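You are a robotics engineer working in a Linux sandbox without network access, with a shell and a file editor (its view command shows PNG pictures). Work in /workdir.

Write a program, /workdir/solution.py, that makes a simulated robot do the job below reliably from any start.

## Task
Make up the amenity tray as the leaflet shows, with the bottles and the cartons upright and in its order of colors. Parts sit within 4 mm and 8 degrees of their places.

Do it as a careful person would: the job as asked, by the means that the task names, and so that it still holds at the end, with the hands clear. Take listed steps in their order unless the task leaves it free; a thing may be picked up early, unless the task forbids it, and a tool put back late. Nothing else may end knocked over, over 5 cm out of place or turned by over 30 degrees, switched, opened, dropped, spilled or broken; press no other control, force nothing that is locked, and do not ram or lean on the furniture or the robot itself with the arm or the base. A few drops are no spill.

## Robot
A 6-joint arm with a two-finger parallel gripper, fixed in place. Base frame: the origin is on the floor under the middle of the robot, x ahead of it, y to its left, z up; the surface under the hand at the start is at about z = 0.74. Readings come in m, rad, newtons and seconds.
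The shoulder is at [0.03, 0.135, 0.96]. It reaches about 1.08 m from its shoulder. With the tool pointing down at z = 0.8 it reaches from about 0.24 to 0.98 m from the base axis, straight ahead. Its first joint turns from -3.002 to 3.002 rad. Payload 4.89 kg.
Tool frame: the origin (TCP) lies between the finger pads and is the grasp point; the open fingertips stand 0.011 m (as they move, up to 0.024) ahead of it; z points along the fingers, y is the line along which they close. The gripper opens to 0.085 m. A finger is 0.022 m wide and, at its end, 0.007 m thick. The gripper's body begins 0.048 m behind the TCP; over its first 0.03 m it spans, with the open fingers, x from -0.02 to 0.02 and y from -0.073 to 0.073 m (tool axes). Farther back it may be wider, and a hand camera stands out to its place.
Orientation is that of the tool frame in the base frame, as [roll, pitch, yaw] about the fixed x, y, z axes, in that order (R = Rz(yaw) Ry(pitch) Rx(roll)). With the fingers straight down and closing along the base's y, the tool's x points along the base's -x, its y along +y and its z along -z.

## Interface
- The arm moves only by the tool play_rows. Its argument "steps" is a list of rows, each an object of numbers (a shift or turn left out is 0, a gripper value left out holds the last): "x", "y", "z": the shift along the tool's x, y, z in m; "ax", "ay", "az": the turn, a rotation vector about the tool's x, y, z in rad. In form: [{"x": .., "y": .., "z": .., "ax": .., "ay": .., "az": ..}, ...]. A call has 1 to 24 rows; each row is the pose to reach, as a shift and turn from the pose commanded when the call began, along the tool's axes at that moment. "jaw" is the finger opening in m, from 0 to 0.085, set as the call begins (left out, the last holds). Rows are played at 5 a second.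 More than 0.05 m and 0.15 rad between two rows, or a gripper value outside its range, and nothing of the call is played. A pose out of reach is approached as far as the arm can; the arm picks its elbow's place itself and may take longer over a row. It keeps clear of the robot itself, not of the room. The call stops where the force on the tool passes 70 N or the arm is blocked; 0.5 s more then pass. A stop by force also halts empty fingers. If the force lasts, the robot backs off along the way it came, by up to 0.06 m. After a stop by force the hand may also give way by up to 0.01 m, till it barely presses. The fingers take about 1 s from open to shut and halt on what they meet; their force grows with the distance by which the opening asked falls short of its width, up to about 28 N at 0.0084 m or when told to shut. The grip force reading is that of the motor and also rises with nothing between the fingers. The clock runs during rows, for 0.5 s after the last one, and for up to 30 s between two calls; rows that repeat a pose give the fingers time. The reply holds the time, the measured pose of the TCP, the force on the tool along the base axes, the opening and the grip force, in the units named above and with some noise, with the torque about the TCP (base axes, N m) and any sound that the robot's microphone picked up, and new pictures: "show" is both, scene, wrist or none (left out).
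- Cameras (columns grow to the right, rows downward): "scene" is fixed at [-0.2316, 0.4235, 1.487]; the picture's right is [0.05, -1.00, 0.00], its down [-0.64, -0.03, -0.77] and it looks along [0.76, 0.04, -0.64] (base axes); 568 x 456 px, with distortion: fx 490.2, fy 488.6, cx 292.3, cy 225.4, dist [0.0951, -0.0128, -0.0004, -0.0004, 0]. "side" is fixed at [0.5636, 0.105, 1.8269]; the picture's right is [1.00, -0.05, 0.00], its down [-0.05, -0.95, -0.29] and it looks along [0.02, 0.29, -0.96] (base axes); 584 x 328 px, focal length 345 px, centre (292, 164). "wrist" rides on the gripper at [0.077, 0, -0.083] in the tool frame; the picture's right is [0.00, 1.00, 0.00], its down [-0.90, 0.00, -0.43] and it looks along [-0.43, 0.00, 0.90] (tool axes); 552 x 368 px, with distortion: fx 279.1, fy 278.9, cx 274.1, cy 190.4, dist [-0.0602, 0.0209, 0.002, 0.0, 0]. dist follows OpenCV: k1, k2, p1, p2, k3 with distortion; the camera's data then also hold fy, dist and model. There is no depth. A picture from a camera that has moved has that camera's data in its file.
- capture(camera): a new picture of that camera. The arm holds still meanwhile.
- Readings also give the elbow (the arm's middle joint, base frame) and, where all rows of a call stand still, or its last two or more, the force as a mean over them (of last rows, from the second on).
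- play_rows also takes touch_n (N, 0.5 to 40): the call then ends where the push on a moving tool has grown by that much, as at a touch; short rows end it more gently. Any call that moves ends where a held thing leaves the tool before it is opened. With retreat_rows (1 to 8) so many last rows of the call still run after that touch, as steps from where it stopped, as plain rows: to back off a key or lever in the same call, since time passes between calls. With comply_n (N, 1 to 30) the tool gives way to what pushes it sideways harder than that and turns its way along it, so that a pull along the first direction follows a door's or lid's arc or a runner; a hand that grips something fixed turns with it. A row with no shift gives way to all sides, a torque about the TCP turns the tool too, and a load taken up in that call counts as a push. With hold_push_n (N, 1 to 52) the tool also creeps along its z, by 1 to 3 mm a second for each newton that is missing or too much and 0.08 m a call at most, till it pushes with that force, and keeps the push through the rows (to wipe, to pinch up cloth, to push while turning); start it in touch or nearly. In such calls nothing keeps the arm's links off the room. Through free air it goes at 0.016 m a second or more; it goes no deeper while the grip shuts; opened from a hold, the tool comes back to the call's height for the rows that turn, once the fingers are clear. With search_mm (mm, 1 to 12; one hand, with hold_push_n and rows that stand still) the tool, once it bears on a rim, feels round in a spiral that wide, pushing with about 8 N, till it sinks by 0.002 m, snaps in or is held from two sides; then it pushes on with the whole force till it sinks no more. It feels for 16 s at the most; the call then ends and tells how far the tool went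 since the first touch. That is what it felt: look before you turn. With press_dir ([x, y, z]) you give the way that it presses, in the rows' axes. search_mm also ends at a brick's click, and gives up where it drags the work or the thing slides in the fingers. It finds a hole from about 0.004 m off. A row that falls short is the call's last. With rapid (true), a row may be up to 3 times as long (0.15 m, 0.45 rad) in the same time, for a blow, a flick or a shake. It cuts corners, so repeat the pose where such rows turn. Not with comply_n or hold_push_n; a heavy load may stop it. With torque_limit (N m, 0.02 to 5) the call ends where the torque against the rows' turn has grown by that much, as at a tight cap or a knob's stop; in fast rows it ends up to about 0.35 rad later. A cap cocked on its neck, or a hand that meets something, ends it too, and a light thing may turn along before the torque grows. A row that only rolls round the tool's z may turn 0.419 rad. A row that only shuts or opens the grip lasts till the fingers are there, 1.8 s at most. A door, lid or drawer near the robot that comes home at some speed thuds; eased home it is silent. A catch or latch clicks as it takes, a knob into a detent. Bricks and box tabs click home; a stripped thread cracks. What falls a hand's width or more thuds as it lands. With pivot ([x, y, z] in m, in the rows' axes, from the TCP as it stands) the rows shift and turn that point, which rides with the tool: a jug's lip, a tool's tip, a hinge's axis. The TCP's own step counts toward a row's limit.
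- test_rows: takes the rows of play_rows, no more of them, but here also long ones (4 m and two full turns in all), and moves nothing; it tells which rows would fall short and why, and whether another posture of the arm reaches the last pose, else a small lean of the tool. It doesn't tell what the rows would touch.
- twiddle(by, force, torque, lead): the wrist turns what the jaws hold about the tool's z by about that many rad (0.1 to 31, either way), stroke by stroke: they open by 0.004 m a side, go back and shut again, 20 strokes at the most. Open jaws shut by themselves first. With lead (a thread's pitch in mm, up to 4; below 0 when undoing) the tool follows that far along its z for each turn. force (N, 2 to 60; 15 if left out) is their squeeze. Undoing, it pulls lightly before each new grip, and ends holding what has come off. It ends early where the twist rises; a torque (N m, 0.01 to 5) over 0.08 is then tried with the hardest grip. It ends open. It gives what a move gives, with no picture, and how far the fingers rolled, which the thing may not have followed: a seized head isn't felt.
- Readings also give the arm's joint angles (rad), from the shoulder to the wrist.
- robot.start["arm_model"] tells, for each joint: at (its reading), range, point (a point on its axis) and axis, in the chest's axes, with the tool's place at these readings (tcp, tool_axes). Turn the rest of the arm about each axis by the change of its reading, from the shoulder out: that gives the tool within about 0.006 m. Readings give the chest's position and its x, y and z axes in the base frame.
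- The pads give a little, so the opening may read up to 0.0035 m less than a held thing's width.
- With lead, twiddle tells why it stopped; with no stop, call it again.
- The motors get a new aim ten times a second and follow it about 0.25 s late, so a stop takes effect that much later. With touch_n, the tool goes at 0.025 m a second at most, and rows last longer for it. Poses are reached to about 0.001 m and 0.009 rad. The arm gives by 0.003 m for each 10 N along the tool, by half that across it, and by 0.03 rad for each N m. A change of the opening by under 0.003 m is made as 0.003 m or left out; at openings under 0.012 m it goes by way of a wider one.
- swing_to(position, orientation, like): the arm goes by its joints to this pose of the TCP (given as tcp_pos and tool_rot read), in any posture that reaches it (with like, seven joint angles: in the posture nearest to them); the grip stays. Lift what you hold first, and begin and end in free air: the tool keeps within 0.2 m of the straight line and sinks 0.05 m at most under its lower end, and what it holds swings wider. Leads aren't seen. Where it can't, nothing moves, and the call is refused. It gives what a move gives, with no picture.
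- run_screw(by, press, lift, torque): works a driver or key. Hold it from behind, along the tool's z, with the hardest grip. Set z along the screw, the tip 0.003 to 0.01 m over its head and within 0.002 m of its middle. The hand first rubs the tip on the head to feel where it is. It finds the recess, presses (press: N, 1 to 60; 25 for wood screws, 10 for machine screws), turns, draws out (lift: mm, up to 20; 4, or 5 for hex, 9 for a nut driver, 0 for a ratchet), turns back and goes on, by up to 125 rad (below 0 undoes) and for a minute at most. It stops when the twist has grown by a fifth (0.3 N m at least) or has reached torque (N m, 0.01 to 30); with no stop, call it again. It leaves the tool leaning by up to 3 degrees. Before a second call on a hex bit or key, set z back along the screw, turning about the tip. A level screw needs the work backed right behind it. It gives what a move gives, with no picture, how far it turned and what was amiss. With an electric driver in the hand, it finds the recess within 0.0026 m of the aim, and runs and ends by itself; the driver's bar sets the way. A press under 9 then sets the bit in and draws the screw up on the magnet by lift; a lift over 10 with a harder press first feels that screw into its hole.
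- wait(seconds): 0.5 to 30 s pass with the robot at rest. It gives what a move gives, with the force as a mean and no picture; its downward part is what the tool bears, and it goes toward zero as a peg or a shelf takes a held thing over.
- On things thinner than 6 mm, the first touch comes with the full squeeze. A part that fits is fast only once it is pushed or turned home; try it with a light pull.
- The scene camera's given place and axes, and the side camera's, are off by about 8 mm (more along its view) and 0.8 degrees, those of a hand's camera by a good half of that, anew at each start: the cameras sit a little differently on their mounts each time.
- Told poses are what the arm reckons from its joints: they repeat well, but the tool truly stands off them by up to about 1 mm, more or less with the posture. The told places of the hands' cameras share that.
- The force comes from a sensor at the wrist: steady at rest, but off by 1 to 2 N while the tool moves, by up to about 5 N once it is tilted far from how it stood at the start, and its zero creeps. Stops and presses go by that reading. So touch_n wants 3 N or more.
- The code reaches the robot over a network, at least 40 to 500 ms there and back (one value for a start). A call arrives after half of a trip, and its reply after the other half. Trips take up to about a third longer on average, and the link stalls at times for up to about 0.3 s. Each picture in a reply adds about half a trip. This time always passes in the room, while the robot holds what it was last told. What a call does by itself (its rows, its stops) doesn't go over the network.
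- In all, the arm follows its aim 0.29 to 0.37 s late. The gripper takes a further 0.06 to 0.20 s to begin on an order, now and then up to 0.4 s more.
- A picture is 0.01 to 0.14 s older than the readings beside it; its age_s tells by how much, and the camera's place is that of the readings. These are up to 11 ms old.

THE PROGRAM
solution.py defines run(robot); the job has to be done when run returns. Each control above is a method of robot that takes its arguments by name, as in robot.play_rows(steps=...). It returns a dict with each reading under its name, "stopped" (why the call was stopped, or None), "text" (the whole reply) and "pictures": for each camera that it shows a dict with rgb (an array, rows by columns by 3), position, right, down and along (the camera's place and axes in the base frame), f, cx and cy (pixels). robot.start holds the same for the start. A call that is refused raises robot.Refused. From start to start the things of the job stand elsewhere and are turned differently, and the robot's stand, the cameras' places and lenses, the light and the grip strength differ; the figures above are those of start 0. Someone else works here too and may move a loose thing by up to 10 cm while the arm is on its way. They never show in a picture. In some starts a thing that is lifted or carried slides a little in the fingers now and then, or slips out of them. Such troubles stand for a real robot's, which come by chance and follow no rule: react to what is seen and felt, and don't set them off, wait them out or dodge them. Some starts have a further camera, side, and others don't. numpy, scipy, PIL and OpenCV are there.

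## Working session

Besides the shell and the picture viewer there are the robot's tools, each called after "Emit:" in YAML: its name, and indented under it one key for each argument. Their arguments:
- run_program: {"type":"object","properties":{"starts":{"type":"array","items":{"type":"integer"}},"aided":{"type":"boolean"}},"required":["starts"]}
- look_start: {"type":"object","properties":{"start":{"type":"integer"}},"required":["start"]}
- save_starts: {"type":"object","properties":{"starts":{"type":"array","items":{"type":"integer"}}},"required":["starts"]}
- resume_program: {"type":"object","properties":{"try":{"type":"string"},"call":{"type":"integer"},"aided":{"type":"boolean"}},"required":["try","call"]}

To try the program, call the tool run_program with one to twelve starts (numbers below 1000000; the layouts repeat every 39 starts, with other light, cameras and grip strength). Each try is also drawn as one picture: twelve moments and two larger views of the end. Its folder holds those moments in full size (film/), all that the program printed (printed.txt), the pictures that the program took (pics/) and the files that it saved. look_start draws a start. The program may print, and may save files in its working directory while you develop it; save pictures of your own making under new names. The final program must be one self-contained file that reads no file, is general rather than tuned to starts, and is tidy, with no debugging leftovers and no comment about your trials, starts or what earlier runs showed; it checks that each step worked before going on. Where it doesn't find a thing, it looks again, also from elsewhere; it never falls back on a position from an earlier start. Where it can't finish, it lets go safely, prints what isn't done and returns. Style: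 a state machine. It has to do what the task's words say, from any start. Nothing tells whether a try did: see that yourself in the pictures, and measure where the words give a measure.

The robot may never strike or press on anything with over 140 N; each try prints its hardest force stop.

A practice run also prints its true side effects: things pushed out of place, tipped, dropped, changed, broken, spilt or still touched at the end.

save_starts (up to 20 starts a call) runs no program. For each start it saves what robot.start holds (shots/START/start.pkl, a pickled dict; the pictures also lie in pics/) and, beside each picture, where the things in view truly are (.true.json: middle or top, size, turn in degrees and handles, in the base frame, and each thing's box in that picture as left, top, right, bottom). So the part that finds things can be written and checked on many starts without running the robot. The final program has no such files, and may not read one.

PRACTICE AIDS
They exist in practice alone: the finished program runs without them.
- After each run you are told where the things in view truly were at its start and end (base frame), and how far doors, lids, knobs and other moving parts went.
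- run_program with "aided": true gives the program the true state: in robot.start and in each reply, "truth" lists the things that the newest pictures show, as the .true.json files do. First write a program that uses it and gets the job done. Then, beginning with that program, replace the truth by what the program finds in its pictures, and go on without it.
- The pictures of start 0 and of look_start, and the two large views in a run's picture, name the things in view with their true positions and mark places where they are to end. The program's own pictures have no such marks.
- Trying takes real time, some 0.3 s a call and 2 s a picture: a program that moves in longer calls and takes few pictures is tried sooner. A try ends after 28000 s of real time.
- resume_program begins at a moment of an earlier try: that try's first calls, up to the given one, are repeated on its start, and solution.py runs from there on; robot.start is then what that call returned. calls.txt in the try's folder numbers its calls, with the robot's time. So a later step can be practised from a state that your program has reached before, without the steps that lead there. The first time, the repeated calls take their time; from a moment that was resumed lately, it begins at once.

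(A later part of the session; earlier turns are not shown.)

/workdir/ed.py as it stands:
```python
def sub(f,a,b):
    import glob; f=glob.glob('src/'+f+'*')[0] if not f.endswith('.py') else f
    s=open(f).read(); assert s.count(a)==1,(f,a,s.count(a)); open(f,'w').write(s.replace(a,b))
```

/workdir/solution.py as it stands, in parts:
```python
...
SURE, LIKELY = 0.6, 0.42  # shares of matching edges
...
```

```bash
cd /workdir && cat src/h_world.py
```

```text
# --------------------------------------------------------------------------------------
# What is known of the desk
# --------------------------------------------------------------------------------------

ROOMY = 0.025
HALO = 0.003  # edges this near to a seated part are not told from its own
SURE, LIKELY = 0.6, 0.42  # shares of matching edges


def gap_to(solids, points, radii=0.0):
    """The least distance, up to ROOMY, between each set of balls and the solids."""
    flat = points.reshape(-1, 3)
    radii = np.broadcast_to(radii, points.shape[:-1]).ravel()
    gaps, lowest = np.full(len(flat), ROOMY), flat[:, 2] - radii - ROOMY
    for solid in solids:
        near = np.flatnonzero(lowest < solid.T[2, 3] + np.abs(solid.T[2, :3]) @ solid.half)
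        near = near[norm(flat[near] - solid.T[:3, 3]) < solid.radius + radii[near] + ROOMY]
        gaps[near] = np.minimum(gaps[near], solid.distance(flat[near]) - radii[near])
    return gaps.reshape(points.shape[:-1]).min(-1)


def aligned(shape, T, like):
    """Of the poses that look the same as T, the one that is turned most like `like`."""
    x, y, _ = like[:3, 0] @ T[:3, :3]
    return T @ turn(EZ * (np.arctan2(y, x) if shape.is_round else np.pi * (x < 0)))


def misfit(shape, T, goal):
    """The distance and the angle between two poses of a shape."""
    step = difference(aligned(shape, T, goal), goal)
    return norm(step[:3]), norm(step[3:])


def sits_at(shape, T, goal):
    """Whether a shape at T is down in its place, as far as pictures can tell."""
    distance, angle = misfit(shape, T, goal)
    raised = (apply(aligned(shape, T, goal), shape.hull) - apply(goal, shape.hull))[:, 2].max()
    return distance < 0.004 and angle < 6 * DEG and raised < 0.0035


class Thing:
    """The tray or a part. T is None while it is held or not found.

    `last` is the pose that it had, `glimpse` a place where its color was seen since.
    """

    def __init__(self, name, shape, color):
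        self.name, self.shape, self.color = name, shape, color
        self.T = self.last = self.glimpse = None
        self.searches = 0

    def lose(self):
        if self.T is not None:
            self.T, self.last, self.searches = None, self.T, 0


class Seat:
    """A part's place in the tray, or on the part in the seat `under`. It sinks in by `depth`."""

    def __init__(self, shape, color, place, top, depth, under=None):
        self.shape, self.color, self.depth, self.under = shape, color, depth * MM, under
        self.offset = pose(np.array([*place, top - depth]) * MM + EZ * shape.half[2])
        self.attempts = 0

    def takes(self, part):
        return part.shape is self.shape and part.color == self.color


def leaflet_steps(bottles, cartons):
    """The seats in the order in which the leaflet fills them."""
    stand = Seat(STAND, "bamboo", STAND_POCKET, LINER, 14)
    glasses = [Seat(GLASS, "frosted", at, LINER, 14) for at in GLASS_POCKETS]
    saucer = Seat(SAUCER, "white", SAUCER_POCKET, LINER, 7)
    return [stand, *[Seat(BOTTLE, color, (x, 0), 16, 26, stand) for x, color in zip(HOLES, bottles)],
            *glasses, *[Seat(COVER, "white", (0, 0), 40, 11.5, glass) for glass in glasses],
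            saucer, Seat(SOAP, "lilac", (0, 0), 9, 8, saucer),
            *[Seat(CARTON, color, at, LINER, 14) for at, color in zip(CARTON_POCKETS, cartons)]]


class World:
    """The furniture, the tray and the parts, kept up to date from the pictures."""

    def __init__(self):
        self.room = None
        self.leaflet, self.seats = [], []
        self.tray = Thing("tray", TRAY, "cream")
        self.parts = [Thing("soap", SOAP, "lilac"),
                      *[Thing(color + " carton", CARTON, color) for color in CARTON_COLORS],
                      *[Thing("glass cover", COVER, "white") for _ in GLASS_POCKETS],
                      Thing("saucer", SAUCER, "white"),
                      *[Thing(color + " bottle", BOTTLE, color) for color in BOTTLE_COLORS],
                      Thing("bottle stand", STAND, "bamboo"),
                      *[Thing("glass", GLASS, "frosted") for _ in GLASS_POCKETS]]

    def known(self):
        return [part for part in self.parts if part.T is not None]

    def tops(self):
        return [DESK.at(self.room), BOARD.at(self.room), *TRAY.at(self.tray.T)]

    def obstacles(self, *without):
        parts = [solid for part in self.known() if part not in without for solid in part.shape.at(part.T)]
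        return parts + self.leaflet + [wall.at(self.room) for wall in WALLS]

    def blockers(self, thing):
        halos = [solid for part in self.riders(thing) for solid in part.shape.at(part.T, HALO)]
        return self.obstacles(thing) + halos + ([] if thing is self.tray else TRAY.at(self.tray.T))

    def holder(self, seat):
        return self.occupant(seat.under) if seat.under else self.tray

    def goal(self, seat):
        holder = self.holder(seat)
        return None if holder is None else aligned(holder.shape, holder.T, self.tray.T) @ seat.offset

    def occupant(self, seat):
        goal = self.goal(seat)
        parts = filter(seat.takes, self.known() if goal is not None else ())
        return next((part for part in parts if sits_at(part.shape, part.T, goal)), None)

    def riders(self, thing):
        return list(filter(None, [self.occupant(seat) for seat in self.seats if self.holder(seat) is thing]))

    @contextlib.contextmanager
    def without(self, parts):
        poses = {part: part.T for part in parts}
        for part in poses:
            part.T = None
        yield
        for part, T in poses.items():
            part.T = T

    def seated(self):
        return [part for part in map(self.occupant, self.seats) if part]

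    def loose(self):
        seated = self.seated()
        return [part for part in self.known() if part not in seated]

    def ground(self, points, parts=()):
        """The points moved up or down onto the desk, the board, the tray or one of these parts."""
        above = points * (1, 1, 0) + EZ * (BOARD_HEIGHT + 0.2)
        solids = self.tops() + [solid for part in parts for solid in part.shape.at(part.T)]
        drop = np.min([solid.entry(above, above - EZ) for solid in solids], 0)
        return above - EZ * np.minimum(drop, 0.21)[..., None]

    def rested(self, shape, T):
        """T set level and down on the ground, where it is very nearly so."""
        axis = np.abs(T[2, :3]).argmax()
        lean = swing(T[:3, axis] * np.sign(T[2, axis]), EZ)
        if norm(lean) * shape.half.max() < 0.0015:
            T = nudged(T, np.r_[NOWHERE, lean])
        height = (apply(T, shape.hull) - self.ground(apply(T, shape.hull * 0.9)))[:, 2].min()
        return shifted(T, -EZ * height) if abs(height) < 0.002 else T

    def in_sight(self, thing, view, hiding=()):
        """The share of a thing's near side that a view shows from close enough."""
        if norm(thing.T[:3, 3] - view.eye) > 0.47:
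            return 0.0
        facing = outline(thing.shape.edges, apply(inverse(thing.T), view.eye))[2].sum()
        return len(Trace(thing.shape, thing.T, view, self.blockers(thing) + list(hiding), 1).points) / facing

    def move(self, thing, T):
        """Moves a thing with all that sits in it."""
        for rider in self.riders(thing):
            self.move(rider, T @ inverse(thing.T) @ rider.T)
        thing.T = T

    def refit(self, thing, view, hiding=()):
        """Corrects where a thing stands from one view. Tells whether it is still about there."""
        T, share = fit(thing.shape, thing.T, [view], self.blockers(thing) + list(hiding),
                       prior=stiffness((0.7, 0.7, 0.02), (0.02, 0.02, 0.7)))
        in_sight = self.in_sight(thing, view, hiding)
        if share > LIKELY and in_sight > 0.1:
            self.move(thing, T)
        return share > 0.3 or in_sight < 0.3

    def follow_tray(self, views):
        """Finds the tray anew, in case it has been moved."""
        guesses = [self.tray.T] + [find_tray(view)[0] for view in views]
        level = stiffness((9, 9, 0.02), (0.02, 0.02, 3))
        T, share = max((fit(TRAY, shifted(guess, EZ * (self.tray.T - guess)[2, 3]), views,
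                            [solid.at(guess @ inverse(self.tray.T))
                             for part in self.seated() for solid in part.shape.at(part.T, HALO)],
                            (6, 4, 2.5, 1.5, 1), level) for guess in guesses), key=lambda found: found[1])
        if share > LIKELY:
            self.move(self.tray, T)

    def is_gone(self, part, views):
        views = [view for view in views if self.in_sight(part, view) > 0.45]
        if not views:
            return False
        prior = stiffness(1, 2) if len(views) > 1 else stiffness((1, 1, 0.5), (0.3, 0.3, 3))
        T, share = fit(part.shape, part.T, views, self.blockers(part), prior=prior)
        distance, angle = misfit(part.shape, T, part.T)
        return share < 0.33 or distance > (0.0035 if len(views) > 1 else 0.005) or angle > 5 * DEG

    def is_upside_down(self, part, views):
        """Tells of a seated block, which fits its seat either way up, whether it stands on its head."""
        return not part.shape.is_round and right_way_up(part.shape, part.T, views, self.blockers(part))[0][2, 2] < 0

    def review(self, parts, views):
        """Forgets the parts that the views should show where they were, and don't. Riders vouch for their holder."""
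        for part in [part for part in parts if not self.riders(part) and self.is_gone(part, views)]:
            part.lose()

    def judge(self, part, guess, views):
        """The pose that a guess leads to, and its match; 0 if the part can't be there."""
        blockers = self.blockers(part)
        T, share = right_way_up(part.shape, fit(part.shape, guess, views, blockers)[0], views, blockers)
        others = [other for other in self.known() if (other.shape, part.shape) not in NESTING]
        core = apply(T, part.shape.hull * 0.7)
        crowded = any(other.shape.distance(apply(inverse(other.T), core)).min() < 0 for other in others)
        witnesses = sum(view.sees(apply(T, part.shape.hull), blockers).mean() > 0.25 for view in views)
        floors = [DESK.at(self.room), BOARD.at(self.room), TRAY_FLOOR.at(self.tray.T)]
        sunk = gap_to(floors, apply(T, part.shape.hull)) < -0.005
        if crowded or sunk or witnesses < 2 or gap_to(self.leaflet, core) < 0:
            return T, 0.0
        return T, share * min(1.0, color_match(part, T, views, blockers) / 0.3)

    def locate(self, part, views, enough, askew=False):
        """Looks for a part in these views; takes the best pose if its match is good enough."""
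        if not views:
            return
        found = [(None, 0.0)]
        if part.last is not None:
            found += [self.judge(part, T, views) for T in (part.last, polished(part, part.last, views))]
        desk = grid(self.room, np.arange(-0.69, 0.69, 0.006), np.arange(-0.39, 0.44, 0.006))
        ground = self.ground(desk, [other for other in self.seated() if other.color != part.color])
        places = spots(part, views, ground, self.blockers(part), 4)
        part.glimpse = places[0] if places else None
        for spot in places:
            if max(share for _, share in found) > SURE:
                break
            near = [view for view in views if view.sees(spot[None])[0]]
            found += [self.judge(part, T, near) for T in guesses_at(part, spot, near, askew)]
        T, share = max(found, key=lambda pair: pair[1])
        if share > enough:
            part.T = self.rested(part.shape, T)
```

```bash
cd /workdir && python - <<'E'
from ed import sub
sub('h_world',"if share > LIKELY and in_sight > 0.1:","if share > LIKELY and in_sight > (0.06 if share > SURE else 0.1):")
E
./build.sh; awk 'length>120' solution.py | head; cat src/a_geometry.py src/g_arm.py
```

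```text
1879 solution.py
import contextlib
import functools
import itertools

import cv2
import numpy as np
from scipy import linalg, ndimage
from scipy.optimize import linear_sum_assignment
from scipy.spatial.transform import Rotation

MM = 0.001
DEG = np.pi / 180
EX, EY, EZ = np.eye(3)


# --------------------------------------------------------------------------------------
# Poses (4 x 4 matrices, single or stacked) and solids
# --------------------------------------------------------------------------------------

def norm(v):
    return np.sqrt(np.einsum("...i,...i->...", v, v))


def dot(a, b):
    return np.einsum("...i,...i->...", a, b)


def unit(v):
    v = np.asarray(v, float)
    return v / np.maximum(norm(v), 1e-12)[..., None]


def wrap(angle):
    return (angle + np.pi) % (2 * np.pi) - np.pi


def pose(place=(0, 0, 0), axes=np.eye(3)):
    place, axes = np.asarray(place, float), np.asarray(axes, float)
    out = np.zeros(np.broadcast_shapes(place.shape[:-1], axes.shape[:-2]) + (4, 4))
    out[..., :3, :3], out[..., :3, 3], out[..., 3, 3] = axes, place, 1
    return out


def turn(vector):
    vector = np.array(vector, float)
    axes = Rotation.from_rotvec(vector.reshape(-1, 3)).as_matrix()
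    return pose(axes=axes.reshape(vector.shape[:-1] + (3, 3)))


def turn_of(T):
    vector = Rotation.from_matrix(np.array(T[..., :3, :3]).reshape(-1, 3, 3)).as_rotvec()
    return vector.reshape(T.shape[:-2] + (3,))


def inverse(T):
    axes = np.swapaxes(T[..., :3, :3], -1, -2)
    return pose(-(axes @ T[..., :3, 3:])[..., 0], axes)


def rotate(T, vectors):
    return vectors @ np.swapaxes(T[..., :3, :3], -1, -2)


def apply(T, points):
    return rotate(T, points) + (T[:3, 3] if T.ndim == 2 else T[..., None, :3, 3])


def shifted(T, shift):
    return pose(shift) @ T


def nudged(T, step):
    """T shifted by step[:3] and turned about its own origin by step[3:], in outer axes."""
    step = np.asarray(step, float)
    return pose(T[..., :3, 3] + step[..., :3], turn(step[..., 3:])[..., :3, :3] @ T[..., :3, :3])


def difference(A, B):
    """The step that nudges B onto A."""
    return np.concatenate([A[..., :3, 3] - B[..., :3, 3], turn_of(A @ inverse(B))], -1)


def swing(a, b):
    """The smallest rotation vector that takes direction a to direction b."""
    cross = np.cross(a, b)
    return unit(cross) * np.arctan2(norm(cross), dot(a, b))[..., None]


class Solid:
    """A box, or a cylinder along its own z, given by its pose and half sizes."""

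    def __init__(self, T, half, is_round=False):
        self.T, self.half, self.is_round = T, np.asarray(half, float), is_round
        self.radius = norm(self.half[1:] if is_round else self.half)

    def at(self, T, grow=0.0):
        return Solid(T @ self.T, self.half + grow, self.is_round)

    def local(self, points):
        return (points - self.T[:3, 3]) @ self.T[:3, :3]

    def distance(self, points):
        """Signed distance of the points from the surface."""
        p = np.abs(self.local(points))
        if self.is_round:
            out = np.stack([norm(p[..., :2]), p[..., 2]], -1) - self.half[1:]
        else:
            out = p - self.half
        return norm(np.maximum(out, 0)) + np.minimum(out.max(-1), 0)

    def entry(self, eye, points, grow=0.0):
        """The share of the way from eye to each point at which it enters the solid, or inf."""
        half = self.half + grow
        o = self.local(eye)
        d = self.local(points) - o
        d = np.where(np.abs(d) < 1e-9, 1e-9, d)
        near, far = (-np.sign(d) * half - o) / d, (np.sign(d) * half - o) / d
        if self.is_round:
            a, b = dot(d[..., :2], d[..., :2]), dot(d[..., :2], o[..., :2])
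            square = b * b - a * (dot(o[..., :2], o[..., :2]) - half[0] ** 2)
            root = np.sqrt(np.maximum(square, 0))
            near = np.maximum(near[..., 2], (-b - root) / a)
            far = np.minimum(far[..., 2], (-b + root) / a)
        else:
            near, far = near.max(-1), far.min(-1)
        return np.where((near < far) & (far > 0), near, np.inf)

    def surface(self, spacing):
        """Points all over the surface, its edges included."""
        ticks = [np.linspace(-1, 1, int(np.ceil(2 * h / spacing)) + 1) for h in self.half]
        p = np.stack(np.meshgrid(*ticks), -1).reshape(-1, 3)
        p = p[np.abs(p).max(1) == 1]
        if self.is_round:
            p[:, :2] = unit(p[:, :2]) * np.abs(p[:, :2]).max(1, keepdims=True)
        return apply(self.T, p * self.half)


def box(x, y, z):
    """The box that spans these (low, high) ranges, in mm."""
    span = np.array([x, y, z], float) * MM
    return Solid(pose(span.mean(1)), np.abs(span[:, 1] - span[:, 0]) / 2)


def cylinder(radius, low, high):
    return Solid(pose(EZ * (low + high) / 2 * MM), np.array([radius, radius, (high - low) / 2]) * MM, True)


def hidden(eye, points, solids, grow=0.0):
    out = np.zeros(len(points), bool)
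    for solid in solids:
        out |= solid.entry(eye, points, grow) < 1
    return out


# --------------------------------------------------------------------------------------
# The arm and its hand
# --------------------------------------------------------------------------------------

WIDE = 0.085
DOWN = turn(EY * np.pi)


def fingertip(gap):
    """How far the fingertips stand ahead of the TCP at this opening."""
    return np.sqrt(0.0575 ** 2 - (gap / 2 - 0.0057) ** 2) - 0.033


def finger_solids(gap):
    """What the fingers hide from the hand camera."""
    g, t, solids = gap / 2 / MM, fingertip(gap) / MM, []
    for s in (-1, 1):
        solids += [box((-12, 12), (s * (g - 0.8), s * (g + 9)), (t - 39, t + 1)),
                   box((-10, 10), (s * g, s * (g + 14)), (t - 45, t - 12)),
                   box((-21, 21), (s * g, s * (g + 33)), (t - 75, t - 38))]
    return solids


@functools.lru_cache(256)
def hand_balls(gap):
    """Rows of x, y, z, radius that fill out the hand, its camera and the wrist's last link."""
    g, t, balls = gap / 2 / MM, fingertip(gap) / MM, []
    for s in (-1, 1):
        balls += [(x, s * (g + y), t - z, 0) for x in (-11, -4, 4, 11) for y in (0, 7.5) for z in (0, 8, 18, 30)]
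        balls += [(x, s * (g + y), t - z, 5) for x in (-4, 4) for y, z in ((6, 14), (7.5, 24), (10, 34))]
        for x in (-13, 0, 13):
            balls += [(x, s * (g + y), t - z, 8) for y, z in ((9, 45), (17, 47), (26, 51))]
            balls += [(x, s * y, z, 11) for y, z in between((g + 26, t - 58), (58, -82), 3)]
        balls += [(0, s * y, -76, 26) for y in (12, 38)]
        balls += [(x, s * 11, z, 22) for x, z in ((50, -110), (70, -100), (92, -90), (85, -112))]
    balls += [(0, 0, z, 50) for z in (-105, -135, -165, -200)] + [(0, 0, -245, 70)]
    return np.array(balls, float) * MM


def tool_pose(place, heading, lean=NOWHERE):
    """The tool pointing down with its camera facing `heading`, then turned by `lean`."""
    return pose(place) @ turn(lean) @ turn(np.asarray(heading)[..., None] * EZ) @ DOWN


def heading_of(tool):
    return np.arctan2(-tool[0, 1], tool[1, 1])


def backed(tool, distance):
    return tool @ pose(-EZ * distance)


class Kinematics:
    """The arm in its elbow-up posture, with the lengths taken from the robot's own model."""

    def __init__(self, start):
        model = start["arm_model"]
        points, axes = np.array(model["point"]), np.array(model["axis"])
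        chest = np.array(start["chest position"])
        self.base = chest + [*points[0, :2], points[1, 2]]
        self.upper = norm(np.cross(points[3] - points[1], axes[1]))
        self.lower = norm(np.cross(points[4] - points[3], axes[1]))
        self.offset = (points[6] - points[0]) @ axes[1]
        self.wrist = abs((points[6] - points[4]) @ axes[5])
        self.hand = (model["tcp"] - points[5]) @ axes[6]
        self.roll_limit = model["range"][6][1] - 0.12

    def solve(self, tools):
        """For each tool pose: the reach to spare, its unwound heading, and balls along the arm."""
        z = tools[..., :3, 2]
        wrist = tools[..., :3, 3] - self.hand * z - self.base
        distance = np.maximum(norm(wrist[..., :2]), self.offset)
        pan = np.arctan2(wrist[..., 1], wrist[..., 0]) - np.arcsin(self.offset / distance)
        side = np.stack([-np.sin(pan), np.cos(pan), 0 * pan], -1)
        link = unit(np.cross(z, side))
        roll = np.arctan2(dot(link, tools[..., :3, 1]), -dot(link, tools[..., :3, 0]))
        knuckle = wrist - self.wrist * link
        end = knuckle - self.offset * side
        span = norm(end)
        spare = np.minimum(self.upper + self.lower - 0.008 - span, norm(end[..., :2]) - 0.2)
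        spare = np.where((np.abs(roll) < self.roll_limit) & (np.abs(dot(z, side)) < 0.88), spare, -1.0)
        along = (span ** 2 + self.upper ** 2 - self.lower ** 2) / (2 * span)
        rise = np.sqrt(np.maximum(self.upper ** 2 - along ** 2, 0))
        elbow = unit(end) * along[..., None] + np.cross(unit(end), side) * rise[..., None]
        balls = [knuckle, knuckle - 0.03 * link, (knuckle + end) / 2]
        balls += [end + (elbow - end) * share for share in (0, 0.2, 0.4, 0.6)]
        return spare, pan - roll, np.stack(balls, -2) + self.base

    def way(self, start, goal, step=0.008, angle=0.05):
        """Closely spaced poses from start to goal, with the wrist kept off its stop."""
        ends = np.array([start, goal])
        leans = swing(-EZ, ends[:, :3, 2])
        headings = turn_of(turn(-leans) @ ends @ inverse(DOWN))[:, 2]
        unwound = self.solve(ends)[1]
        a, b = np.column_stack([ends[:, :3, 3], unwound + wrap(headings - unwound), leans])
        marks = np.linspace(a, b, int(max(norm((b - a)[:3]) / step, norm((b - a)[3:]) / angle)) + 2)
        return tool_pose(marks[:, :3], marks[:, 3], marks[:, 4:])


def paced(way, speed):
    """A pose for each row along a way, at up to `speed` m/s, easing in and out."""
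    steps = difference(way[1:], way[:-1])
    cost = np.r_[0, np.cumsum(np.maximum(norm(steps[:, :3]), norm(steps[:, 3:]) / 3) + 1e-9)]
    pace = np.convolve(np.ones(int(cost[-1] * 5 / speed) + 1), np.ones(3 if speed > 0.03 else 1))
    at = np.interp(np.cumsum(pace) / pace.sum() * cost[-1], cost, np.arange(len(way)))
    index = np.minimum(at.astype(int), len(steps) - 1)
    return nudged(way[index], steps[index] * (at - index)[:, None])


class Arm:
    """Plays absolute poses on the robot and keeps its latest readings."""

    def __init__(self, robot):
        self.robot, self.kinematics = robot, Kinematics(robot.start)
        self.mount, self.balance, self.camera_readings = np.eye(4), 1.0, []
        self.note(robot.start)
        self.jaw = min(self.gap, WIDE)

    def note(self, reply):
        self.tool = pose(reply["tcp_pos"], Rotation.from_euler("xyz", reply["tool_rot"]).as_matrix())
        self.gap, self.squeeze, self.stopped = reply["finger_gap"], reply["grip_force"], reply["stopped"]

    def play(self, poses, **options):
        """One row for each pose. Tells whether all of them were played."""
        for first in range(0, len(poses), 24):
            origin = self.tool if first == 0 else poses[first - 1]
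            steps = difference(inverse(origin) @ np.array(poses[first:first + 24]), np.eye(4))
            rows = [dict(zip(("x", "y", "z", "ax", "ay", "az"), map(float, step))) for step in steps]
            self.note(self.robot.play_rows(steps=rows, **options))
            if self.stopped:
                return False
        return True

    def move(self, *stations, speed=0.1, **options):
        """Goes straight from station to station; `speed` may be given for each leg."""
        legs = zip((self.tool, *stations), stations, np.broadcast_to(speed, len(stations)))
        return self.play(np.vstack([paced(self.kinematics.way(a, b), v) for a, b, v in legs]), **options)

    def set_jaw(self, opening):
        self.jaw = float(np.clip(opening, 0, WIDE))
        self.play([self.tool] * 2, jaw=self.jaw)

    def wait(self, seconds=0.5):
        self.note(self.robot.wait(seconds=seconds))

    def picture(self):
        """A view from the hand camera, with the arm at rest."""
        self.wait()
        picture = self.robot.capture(camera="wrist")["pictures"]["wrist"]
        view = View(picture, self.mount, [solid.at(self.tool) for solid in finger_solids(self.gap)], self.balance)
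        self.camera_readings.append(difference(inverse(self.tool) @ view.told, np.eye(4)))
        return view

    def fixed_views(self):
        names = [name for name in self.robot.start["pictures"] if name != "wrist"]
        return [View(self.robot.capture(camera=name)["pictures"][name]) for name in names]

    @property
    def camera(self):
        """The hand camera's pose in the tool frame."""
        return nudged(np.eye(4), np.mean(self.camera_readings, 0)) @ self.mount
```

```bash
cd /workdir && cat src/j_job.py
```

```text
# --------------------------------------------------------------------------------------
# The job, as a state machine: each state is a method that returns the next state
# --------------------------------------------------------------------------------------

# Looks: x and y of the target (mm), the camera's heading and pitch (degrees), its distance (m).
TRAY_LOOKS = [(0, 0, 90, 20, 0.27), (0, 0, 135, -10, 0.24), (10, 0, 200, 40, 0.25),
              (0, 10, 90, 50, 0.25), (-10, 0, -30, 30, 0.25), (0, 0, 30, 0, 0.23)]
LEAFLET_LOOKS = [(100, 260, 90, 52, 0.27), (60, 260, 70, 45, 0.3), (150, 260, 110, 40, 0.3), (-80, 260, 90, 50, 0.33)]
BOARD_LOOKS = [(340, 60, 0, 20, 0.35), (370, 90, 90, 10, 0.35), (350, -60, 90, 20, 0.33), (360, 20, 170, 20, 0.33),
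               (-350, 60, 180, 20, 0.35), (-370, 90, 90, 10, 0.35), (-350, -70, 90, 20, 0.33), (-370, 0, 10, 20, 0.33)]
DESK_LOOKS = [(x, y, heading, 20, 0.45) for x, y, heading in (
    (480, 260, 60), (560, 60, 0), (500, -220, 20), (300, -240, 90), (0, -260, 90), (-300, -240, 90),
    (-500, -220, 160), (-560, 60, 180), (-480, 260, 120), (-250, 120, 90), (0, 80, 90), (280, 160, 90))]
CLOSE_LOOKS = [(0, 0, 150, 35, 0.28), (0, 0, 90, 10, 0.3), (0, 0, 30, 35, 0.28)]
WIDE_LOOKS = [(0, 0, -10, 20, 0.4), (0, 0, 90, 45, 0.36), (0, 0, 90, -10, 0.26), (0, 0, 190, 20, 0.4)]
SEARCHES = [(CLOSE_LOOKS, "last"), (WIDE_LOOKS, "last"), (DESK_LOOKS, "tray"), (CLOSE_LOOKS, "glimpse"),
            (CLOSE_LOOKS + WIDE_LOOKS, "last"), (BOARD_LOOKS + TRAY_LOOKS, "tray"),
            (CLOSE_LOOKS + WIDE_LOOKS, "glimpse")]
FINAL_LOOKS = [(50, 0, 130, 35, 0.3), (0, 0, 90, 5, 0.32), (-50, 0, 50, 35, 0.3)]

LOOKOUT = np.array([0.53, 0, 1.12])  # from the robot's foot
PARKING = np.array([0, -0.15, 0.3])  # from the tray
ATTEMPTS = 12  # moves for one seat
TRIES = 8  # line-ups in one hold
MISHAPS = 40  # in the whole job
SIDESTEPS = [(0, 0), (0, 0), (1.2, 0), (-1.2, 0), (0, 1.2), (0, -1.2)]  # mm, by the number of catches
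TOUCH = 5.0  # N
SLOW = 0.06  # m/s
SQUEEZE = {CARTON: 0.003, COVER: 0.004, BOTTLE: 0.005, SOAP: 0.004}  # m under the part's width


class Job:
    def __init__(self, robot):
        self.arm, self.world = Arm(robot), World()
        self.planner = Planner(self.world, self.arm.kinematics)
        self.views = []
        self.seat = self.part = self.grip = self.lay_by = None
        self.in_hand = None  # the held part's pose in the tool frame
        self.aim = None  # the tool pose at which the part is to be taken or let go
        self.mishaps = self.inspections = self.tries = self.catches = 0
        self.doubts_tray = False
        self.bearings = itertools.cycle((45, 0, -30, 15, 75))

    def run(self):
        state = self.find_tray
        while state:
            try:
                state = state()
            except (NoWay, self.arm.robot.Refused):
                self.mishaps += 1
                if state in (self.approach, self.lift):
                    self.planner.failures.append(self.aim)
                state = self.recover if self.mishaps < MISHAPS else self.finish

    # ---- moving and looking

    def load(self):
        """Balls that fill out the hand and what it holds."""
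        balls = hand_balls(round(min(self.arm.gap, WIDE), 3))
        if self.in_hand is None:
            return balls
        return np.vstack([balls, np.pad(apply(self.in_hand, self.part.shape.hull), ((0, 0), (0, 1)))])

    def go(self, *stations, speed):
        if not self.arm.move(*stations, speed=speed):
            raise NoWay(self.arm.stopped)

    def travel(self, goal):
        """Goes to the goal over the parts, and slowly where that leads down among them."""
        stations = self.planner.route(self.arm.tool, goal, self.load())
        speeds = [0.22 if self.in_hand is None else 0.15] * len(stations)
        if self.planner.room(goal, self.load(), self.planner.airspace()) < 0:
            speeds[-1] = SLOW
        self.go(*stations, speed=speeds)

    def look_at(self, target, heading, pitch, distance):
        self.travel(self.planner.viewpoint(self.arm.camera, target, heading, pitch, distance))
        if self.arm.jaw < WIDE:
            self.arm.set_jaw(WIDE)
        return self.arm.picture()

    def looks(self, looks, centre=None):
        """The views of those looks that can be taken. They are about the tray or another centre."""
        for x, y, heading, pitch, distance in looks:
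            room, place = self.world.room, self.world.tray.T[:3, 3] if centre is None else centre
            middle = np.array([*place[:2], BOARD_HEIGHT + LINER * MM])
            try:
                yield self.look_at(middle + rotate(room, np.array([x, y, 0]) * MM),
                                   heading * DEG + turn_of(room)[2], pitch * DEG, distance)
            except NoWay:
                continue

    def is_holding(self):
        return self.arm.jaw + 0.001 < self.arm.gap < self.grip.span + 0.004 and self.arm.squeeze > 1.5

    # ---- states

    def find_tray(self):
        """Finds the tray with any camera, else moves on to look again; then measures it from close by."""
        arm, world = self.arm, self.world
        tray, share = max(map(find_tray, arm.fixed_views() + [arm.picture()]), key=lambda found: found[1])
        if share < 0.36:
            bearing = next(self.bearings) * DEG
            self.go(tool_pose(apply(turn(EZ * bearing), LOOKOUT), bearing), speed=0.15)
            raise NoWay("no tray in sight")
        world.room = world.tray.T = tray
        world.leaflet, self.views = [LEAFLET_ZONE.at(tray)], []
        for view in self.looks(TRAY_LOOKS):
            guess = world.tray.T if self.views else find_tray(view)[0]
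            self.views.append(view)
            world.tray.T, arm.mount, share = calibrate(self.views, guess, arm.mount)
        if len(self.views) < 3 or share < LIKELY:
            arm.mount = np.eye(4)
            raise NoWay("tray not measured")
        world.room, arm.balance = world.tray.T, white_balance(self.views, world.tray.T)
        for view in self.views:
            view.balance = arm.balance
        return self.read_leaflet

    def read_leaflet(self):
        holes = [(STAND_POCKET[0] + x, STAND_POCKET[1]) for x in HOLES]
        for view in self.looks(LEAFLET_LOOKS):
            plan, share = find_plan(view, self.world.room)
            orders = read_order(view, plan, holes, BOTTLE_COLORS), read_order(view, plan, CARTON_POCKETS, CARTON_COLORS)
            if share > SURE and all(orders):
                self.world.leaflet = [solid.at(plan) for solid in LEAFLET]
                self.world.seats = leaflet_steps(*orders)
                return self.survey
        raise NoWay("leaflet not read")

    def survey(self):
        views, self.views = self.views + list(self.looks(BOARD_LOOKS)), []
        for enough, part in itertools.product((SURE, LIKELY), self.world.parts):
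            if part.T is None:
                self.world.locate(part, views, enough)
        return self.choose

    def choose(self):
        """Goes on with the step in hand, or the leaflet's first undone one, once all is accounted for."""
        world = self.world
        if self.doubts_tray:
            world.follow_tray(list(self.looks(FINAL_LOOKS)))
            self.doubts_tray = False
        for part in world.parts:
            if part.T is None and part.searches < len(SEARCHES):
                self.part = part
                return self.search
        for seat in filter(None, [self.seat] + world.seats):
            goal, spare = world.goal(seat), list(filter(seat.takes, world.loose()))
            if spare and goal is not None and not world.occupant(seat) and seat.attempts < ATTEMPTS:
                seat.attempts += 1
                self.seat, self.part = seat, min(spare, key=lambda part: norm((part.T - goal)[:3, 3]) - part.T[2, 2])
                return self.plan
        self.seat = None
        return self.inspect

    def search(self):
        """Looks for a lost part: about where it was, over the whole desk, and where it was glimpsed."""
        world, part = self.world, self.part
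        looks, about = SEARCHES[part.searches]
        part.searches += 1
        last = None if part.last is None else part.last[:3, 3]
        centre = {"last": last, "glimpse": part.glimpse, "tray": world.tray.T[:3, 3]}[about]
        if centre is None:
            return self.choose
        views = list(self.looks(looks, centre))
        world.review(world.known(), views)
        for other in world.parts:
            if other.T is None:
                world.locate(other, views, SURE)
        for askew in (False, True):
            if part.T is None and part.searches > 1:
                world.locate(part, views, LIKELY, askew)
        return self.choose

    def plan(self):
        """Plans the part's next move. A neighbor that leaves no room for it is set aside first."""
        move = self.planner.next_move(self.part, self.seat)
        if move is None:
            self.seat.attempts += 3
            self.part.lose()
            return self.choose
        self.part, self.grip, self.aim, self.lay_by = move
        return self.approach

    def approach(self):
        """Makes sure from above, and again from close by, that all still stands as planned."""
        arm, world, part = self.arm, self.world, self.part
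        view = self.look_at(part.T[:3, 3], heading_of(self.aim), 15 * DEG, 0.28)
        for close in (False, True):
            if close:
                arm.set_jaw(self.planner.opening(part, self.aim, self.grip.span))
                self.travel(backed(self.aim, STANDOFF))
                view = arm.picture()
            loose, planned = world.loose(), part.T
            world.review(loose, [view])
            if any(other.T is None for other in loose):
                return self.choose
            world.refit(part, view)
            self.aim = part.T @ inverse(planned) @ self.aim
        return self.grasp

    def grasp(self):
        arm, part = self.arm, self.part
        opening = arm.jaw
        part.lose()
        if not arm.move(self.aim, speed=0.025, touch_n=TOUCH):
            arm.move(backed(arm.tool, 0.002), speed=0.02)
        if norm((arm.tool - self.aim)[:3, 3]) < 0.005:
            arm.set_jaw(self.grip.width - SQUEEZE.get(part.shape, 0.006))
            if self.is_holding():
                self.in_hand, part.last = inverse(arm.tool) @ part.last, None
                self.tries = self.catches = 0
                return self.lift
            arm.set_jaw(opening)
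        self.planner.failures.append(self.aim)
        self.go(backed(self.aim, STANDOFF), speed=SLOW)
        return self.choose

    def lift(self):
        self.go(shifted(self.arm.tool, EZ * LIFT), speed=SLOW)
        return self.carry if self.is_holding() else self.recover

    def carry(self):
        """Brings the part over its place, or over a free spot if it now lies wrong for that."""
        world, part, grip = self.world, self.part, Grip(inverse(self.in_hand), self.grip.width)
        place = (world.goal(self.seat), world.holder(self.seat)) if self.lay_by is None else (self.lay_by, None)
        like = self.arm.tool if self.tries else None
        _, self.aim = self.planner.put_down(part, grip, [place], like)
        if self.aim is not None and self.lay_by is None and self.tries >= TRIES:
            self.planner.failures.append(self.aim)
            self.aim = None
        if self.aim is None:
            places = [(T, None) for T in self.planner.lay_bys(part, self.arm.tool[:3, 3])]
            self.lay_by, self.aim = self.planner.put_down(part, grip, places, like)
        if self.aim is None:
            raise NoWay("nowhere to put it")
        self.travel(shifted(self.aim, EZ * (self.seat.depth + 0.04 if self.lay_by is None else LIFT)))
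        return self.line_up

    def line_up(self):
        """Measures the held part and its place in one picture, and corrects the aim."""
        arm, world, part = self.arm, self.world, self.part
        view = arm.picture()
        if not self.is_holding():
            return self.recover
        self.tries += 1
        expected, goal = arm.tool @ self.in_hand, self.aim @ self.in_hand
        T, share = fit_in_hand(part, self.in_hand, arm.tool, view)
        if share > 0.3:
            self.in_hand = inverse(arm.tool) @ T
        if self.lay_by is None:
            holder = world.holder(self.seat)
            goal = inverse(holder.T) @ goal
            if not all(world.refit(thing, view, part.shape.at(T, MM)) for thing in dict.fromkeys((world.tray, holder))):
                self.doubts_tray = True
                return self.carry
            goal = holder.T @ goal
        self.aim = goal @ inverse(self.in_hand)
        slid, swung = misfit(part.shape, arm.tool @ self.in_hand, expected)
        return self.carry if (slid > 0.0025 or swung > 3 * DEG) and self.tries < TRIES else self.set_down

    def set_down(self):
        """Lowers the part till it stands. If it catches in its seat, it is lined up anew, then tried a little aside."""
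        arm = self.arm
        depth = self.seat.depth if self.lay_by is None else 0.0
        aside = rotate(turn(EZ * heading_of(self.aim)), np.array([*SIDESTEPS[self.catches % len(SIDESTEPS)], 0]) * MM)
        top, bottom = (shifted(self.aim, aside + EZ * rise) for rise in (depth + 0.012, -0.0005 if depth else -0.002))
        self.go(top, speed=SLOW)
        arm.move(bottom, speed=0.012, touch_n=TOUCH)
        if 0.002 < arm.tool[2, 3] - self.aim[2, 3] < depth - 0.0012 and self.is_holding():
            arm.move(bottom, speed=0.008, touch_n=2 * TOUCH)
        if not self.is_holding():
            return self.recover
        if depth and arm.tool[2, 3] - self.aim[2, 3] > max(0.0035, depth - 0.0095):
            self.catches += 1
            self.go(top, speed=0.025)
            return self.carry
        return self.release

    def release(self):
        """Lets go. A part that was only set aside may settle, so it has to be found anew."""
        arm, part = self.arm, self.part
        arm.set_jaw(self.planner.opening(part, arm.tool, self.grip.span))
        part.last, self.in_hand = arm.tool @ self.in_hand, None
        self.go(backed(arm.tool, STANDOFF), speed=SLOW)
        return self.check if self.lay_by is None else self.choose

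    def check(self):
        """Sees from the tray's front whether the part sits in its seat."""
        world, part = self.world, self.part
        front = turn_of(world.room)[2] + 90 * DEG
        heading = front + np.clip(wrap(heading_of(self.arm.tool) - front), -45 * DEG, 45 * DEG)
        view = self.look_at(part.last[:3, 3], heading, 25 * DEG, 0.22)
        world.refit(world.tray, view, part.shape.at(part.last, HALO))
        goal = aligned(part.shape, world.goal(self.seat), part.last)
        T, share = max((fit(part.shape, guess, [view], world.blockers(part), prior=stiffness((2, 2, 0.7), (1, 1, 3)))
                        for guess in (goal, part.last)), key=lambda found: found[1])
        if share > LIKELY and sits_at(part.shape, T, goal):
            part.T = goal
            world.refit(part, view)
            if world.is_upside_down(part, [view]):
                part.lose()
        return self.choose

    def recover(self):
        """Goes on after a move that was stopped or not possible, with or without the part."""
        arm = self.arm
        arm.wait(1.5)
        if self.in_hand is not None and not self.is_holding():
            self.part.last, self.in_hand = arm.tool @ self.in_hand, None
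        higher = shifted(arm.tool, EZ * LIFT)
        if higher[2, 3] < BOARD_HEIGHT + 0.2 and arm.kinematics.solve(higher)[0] > 0:
            arm.move(higher, speed=SLOW)
        if self.in_hand is not None:
            self.tries += 1
            return self.carry
        return self.choose if self.world.seats else self.find_tray

    def inspect(self):
        """Looks the tray over from three sides; what isn't as it should be is taken up again."""
        seated, views = self.world.seated(), list(self.looks(FINAL_LOOKS))
        self.world.review(seated, views)
        for part in self.world.seated():
            if not self.world.riders(part) and self.world.is_upside_down(part, views):
                part.lose()
        self.inspections += 1
        return self.choose if self.world.seated() != seated and self.inspections < 4 else self.finish

    def finish(self):
        """Leaves the hand empty and clear."""
        arm, world = self.arm, self.world
        with contextlib.suppress(NoWay, arm.robot.Refused):
            if self.in_hand is not None:
                height = apply(arm.tool, self.load()[:, :3])[:, 2].min() - BOARD_HEIGHT + 0.012
                arm.move(shifted(arm.tool, -EZ * height), speed=0.02, touch_n=TOUCH)
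                arm.set_jaw(self.grip.span + 0.008)
                self.in_hand = None
                arm.move(backed(arm.tool, STANDOFF), speed=SLOW)
            if world.tray.T is not None:
                self.travel(tool_pose(apply(world.room, PARKING), heading_of(arm.tool)))
        return self.report

    def report(self):
        world = self.world
        missing = [next(filter(seat.takes, world.parts)).name for seat in world.seats if not world.occupant(seat)]
        if not world.seats:
            print("Not done: the tray or its leaflet could not be made out.")
        elif missing:
            print("Not done, as these are not in their places: " + ", ".join(missing) + ".")
        else:
            print("The tray is made up as the leaflet shows.")
        return None


def run(robot):
    Job(robot).run()
```

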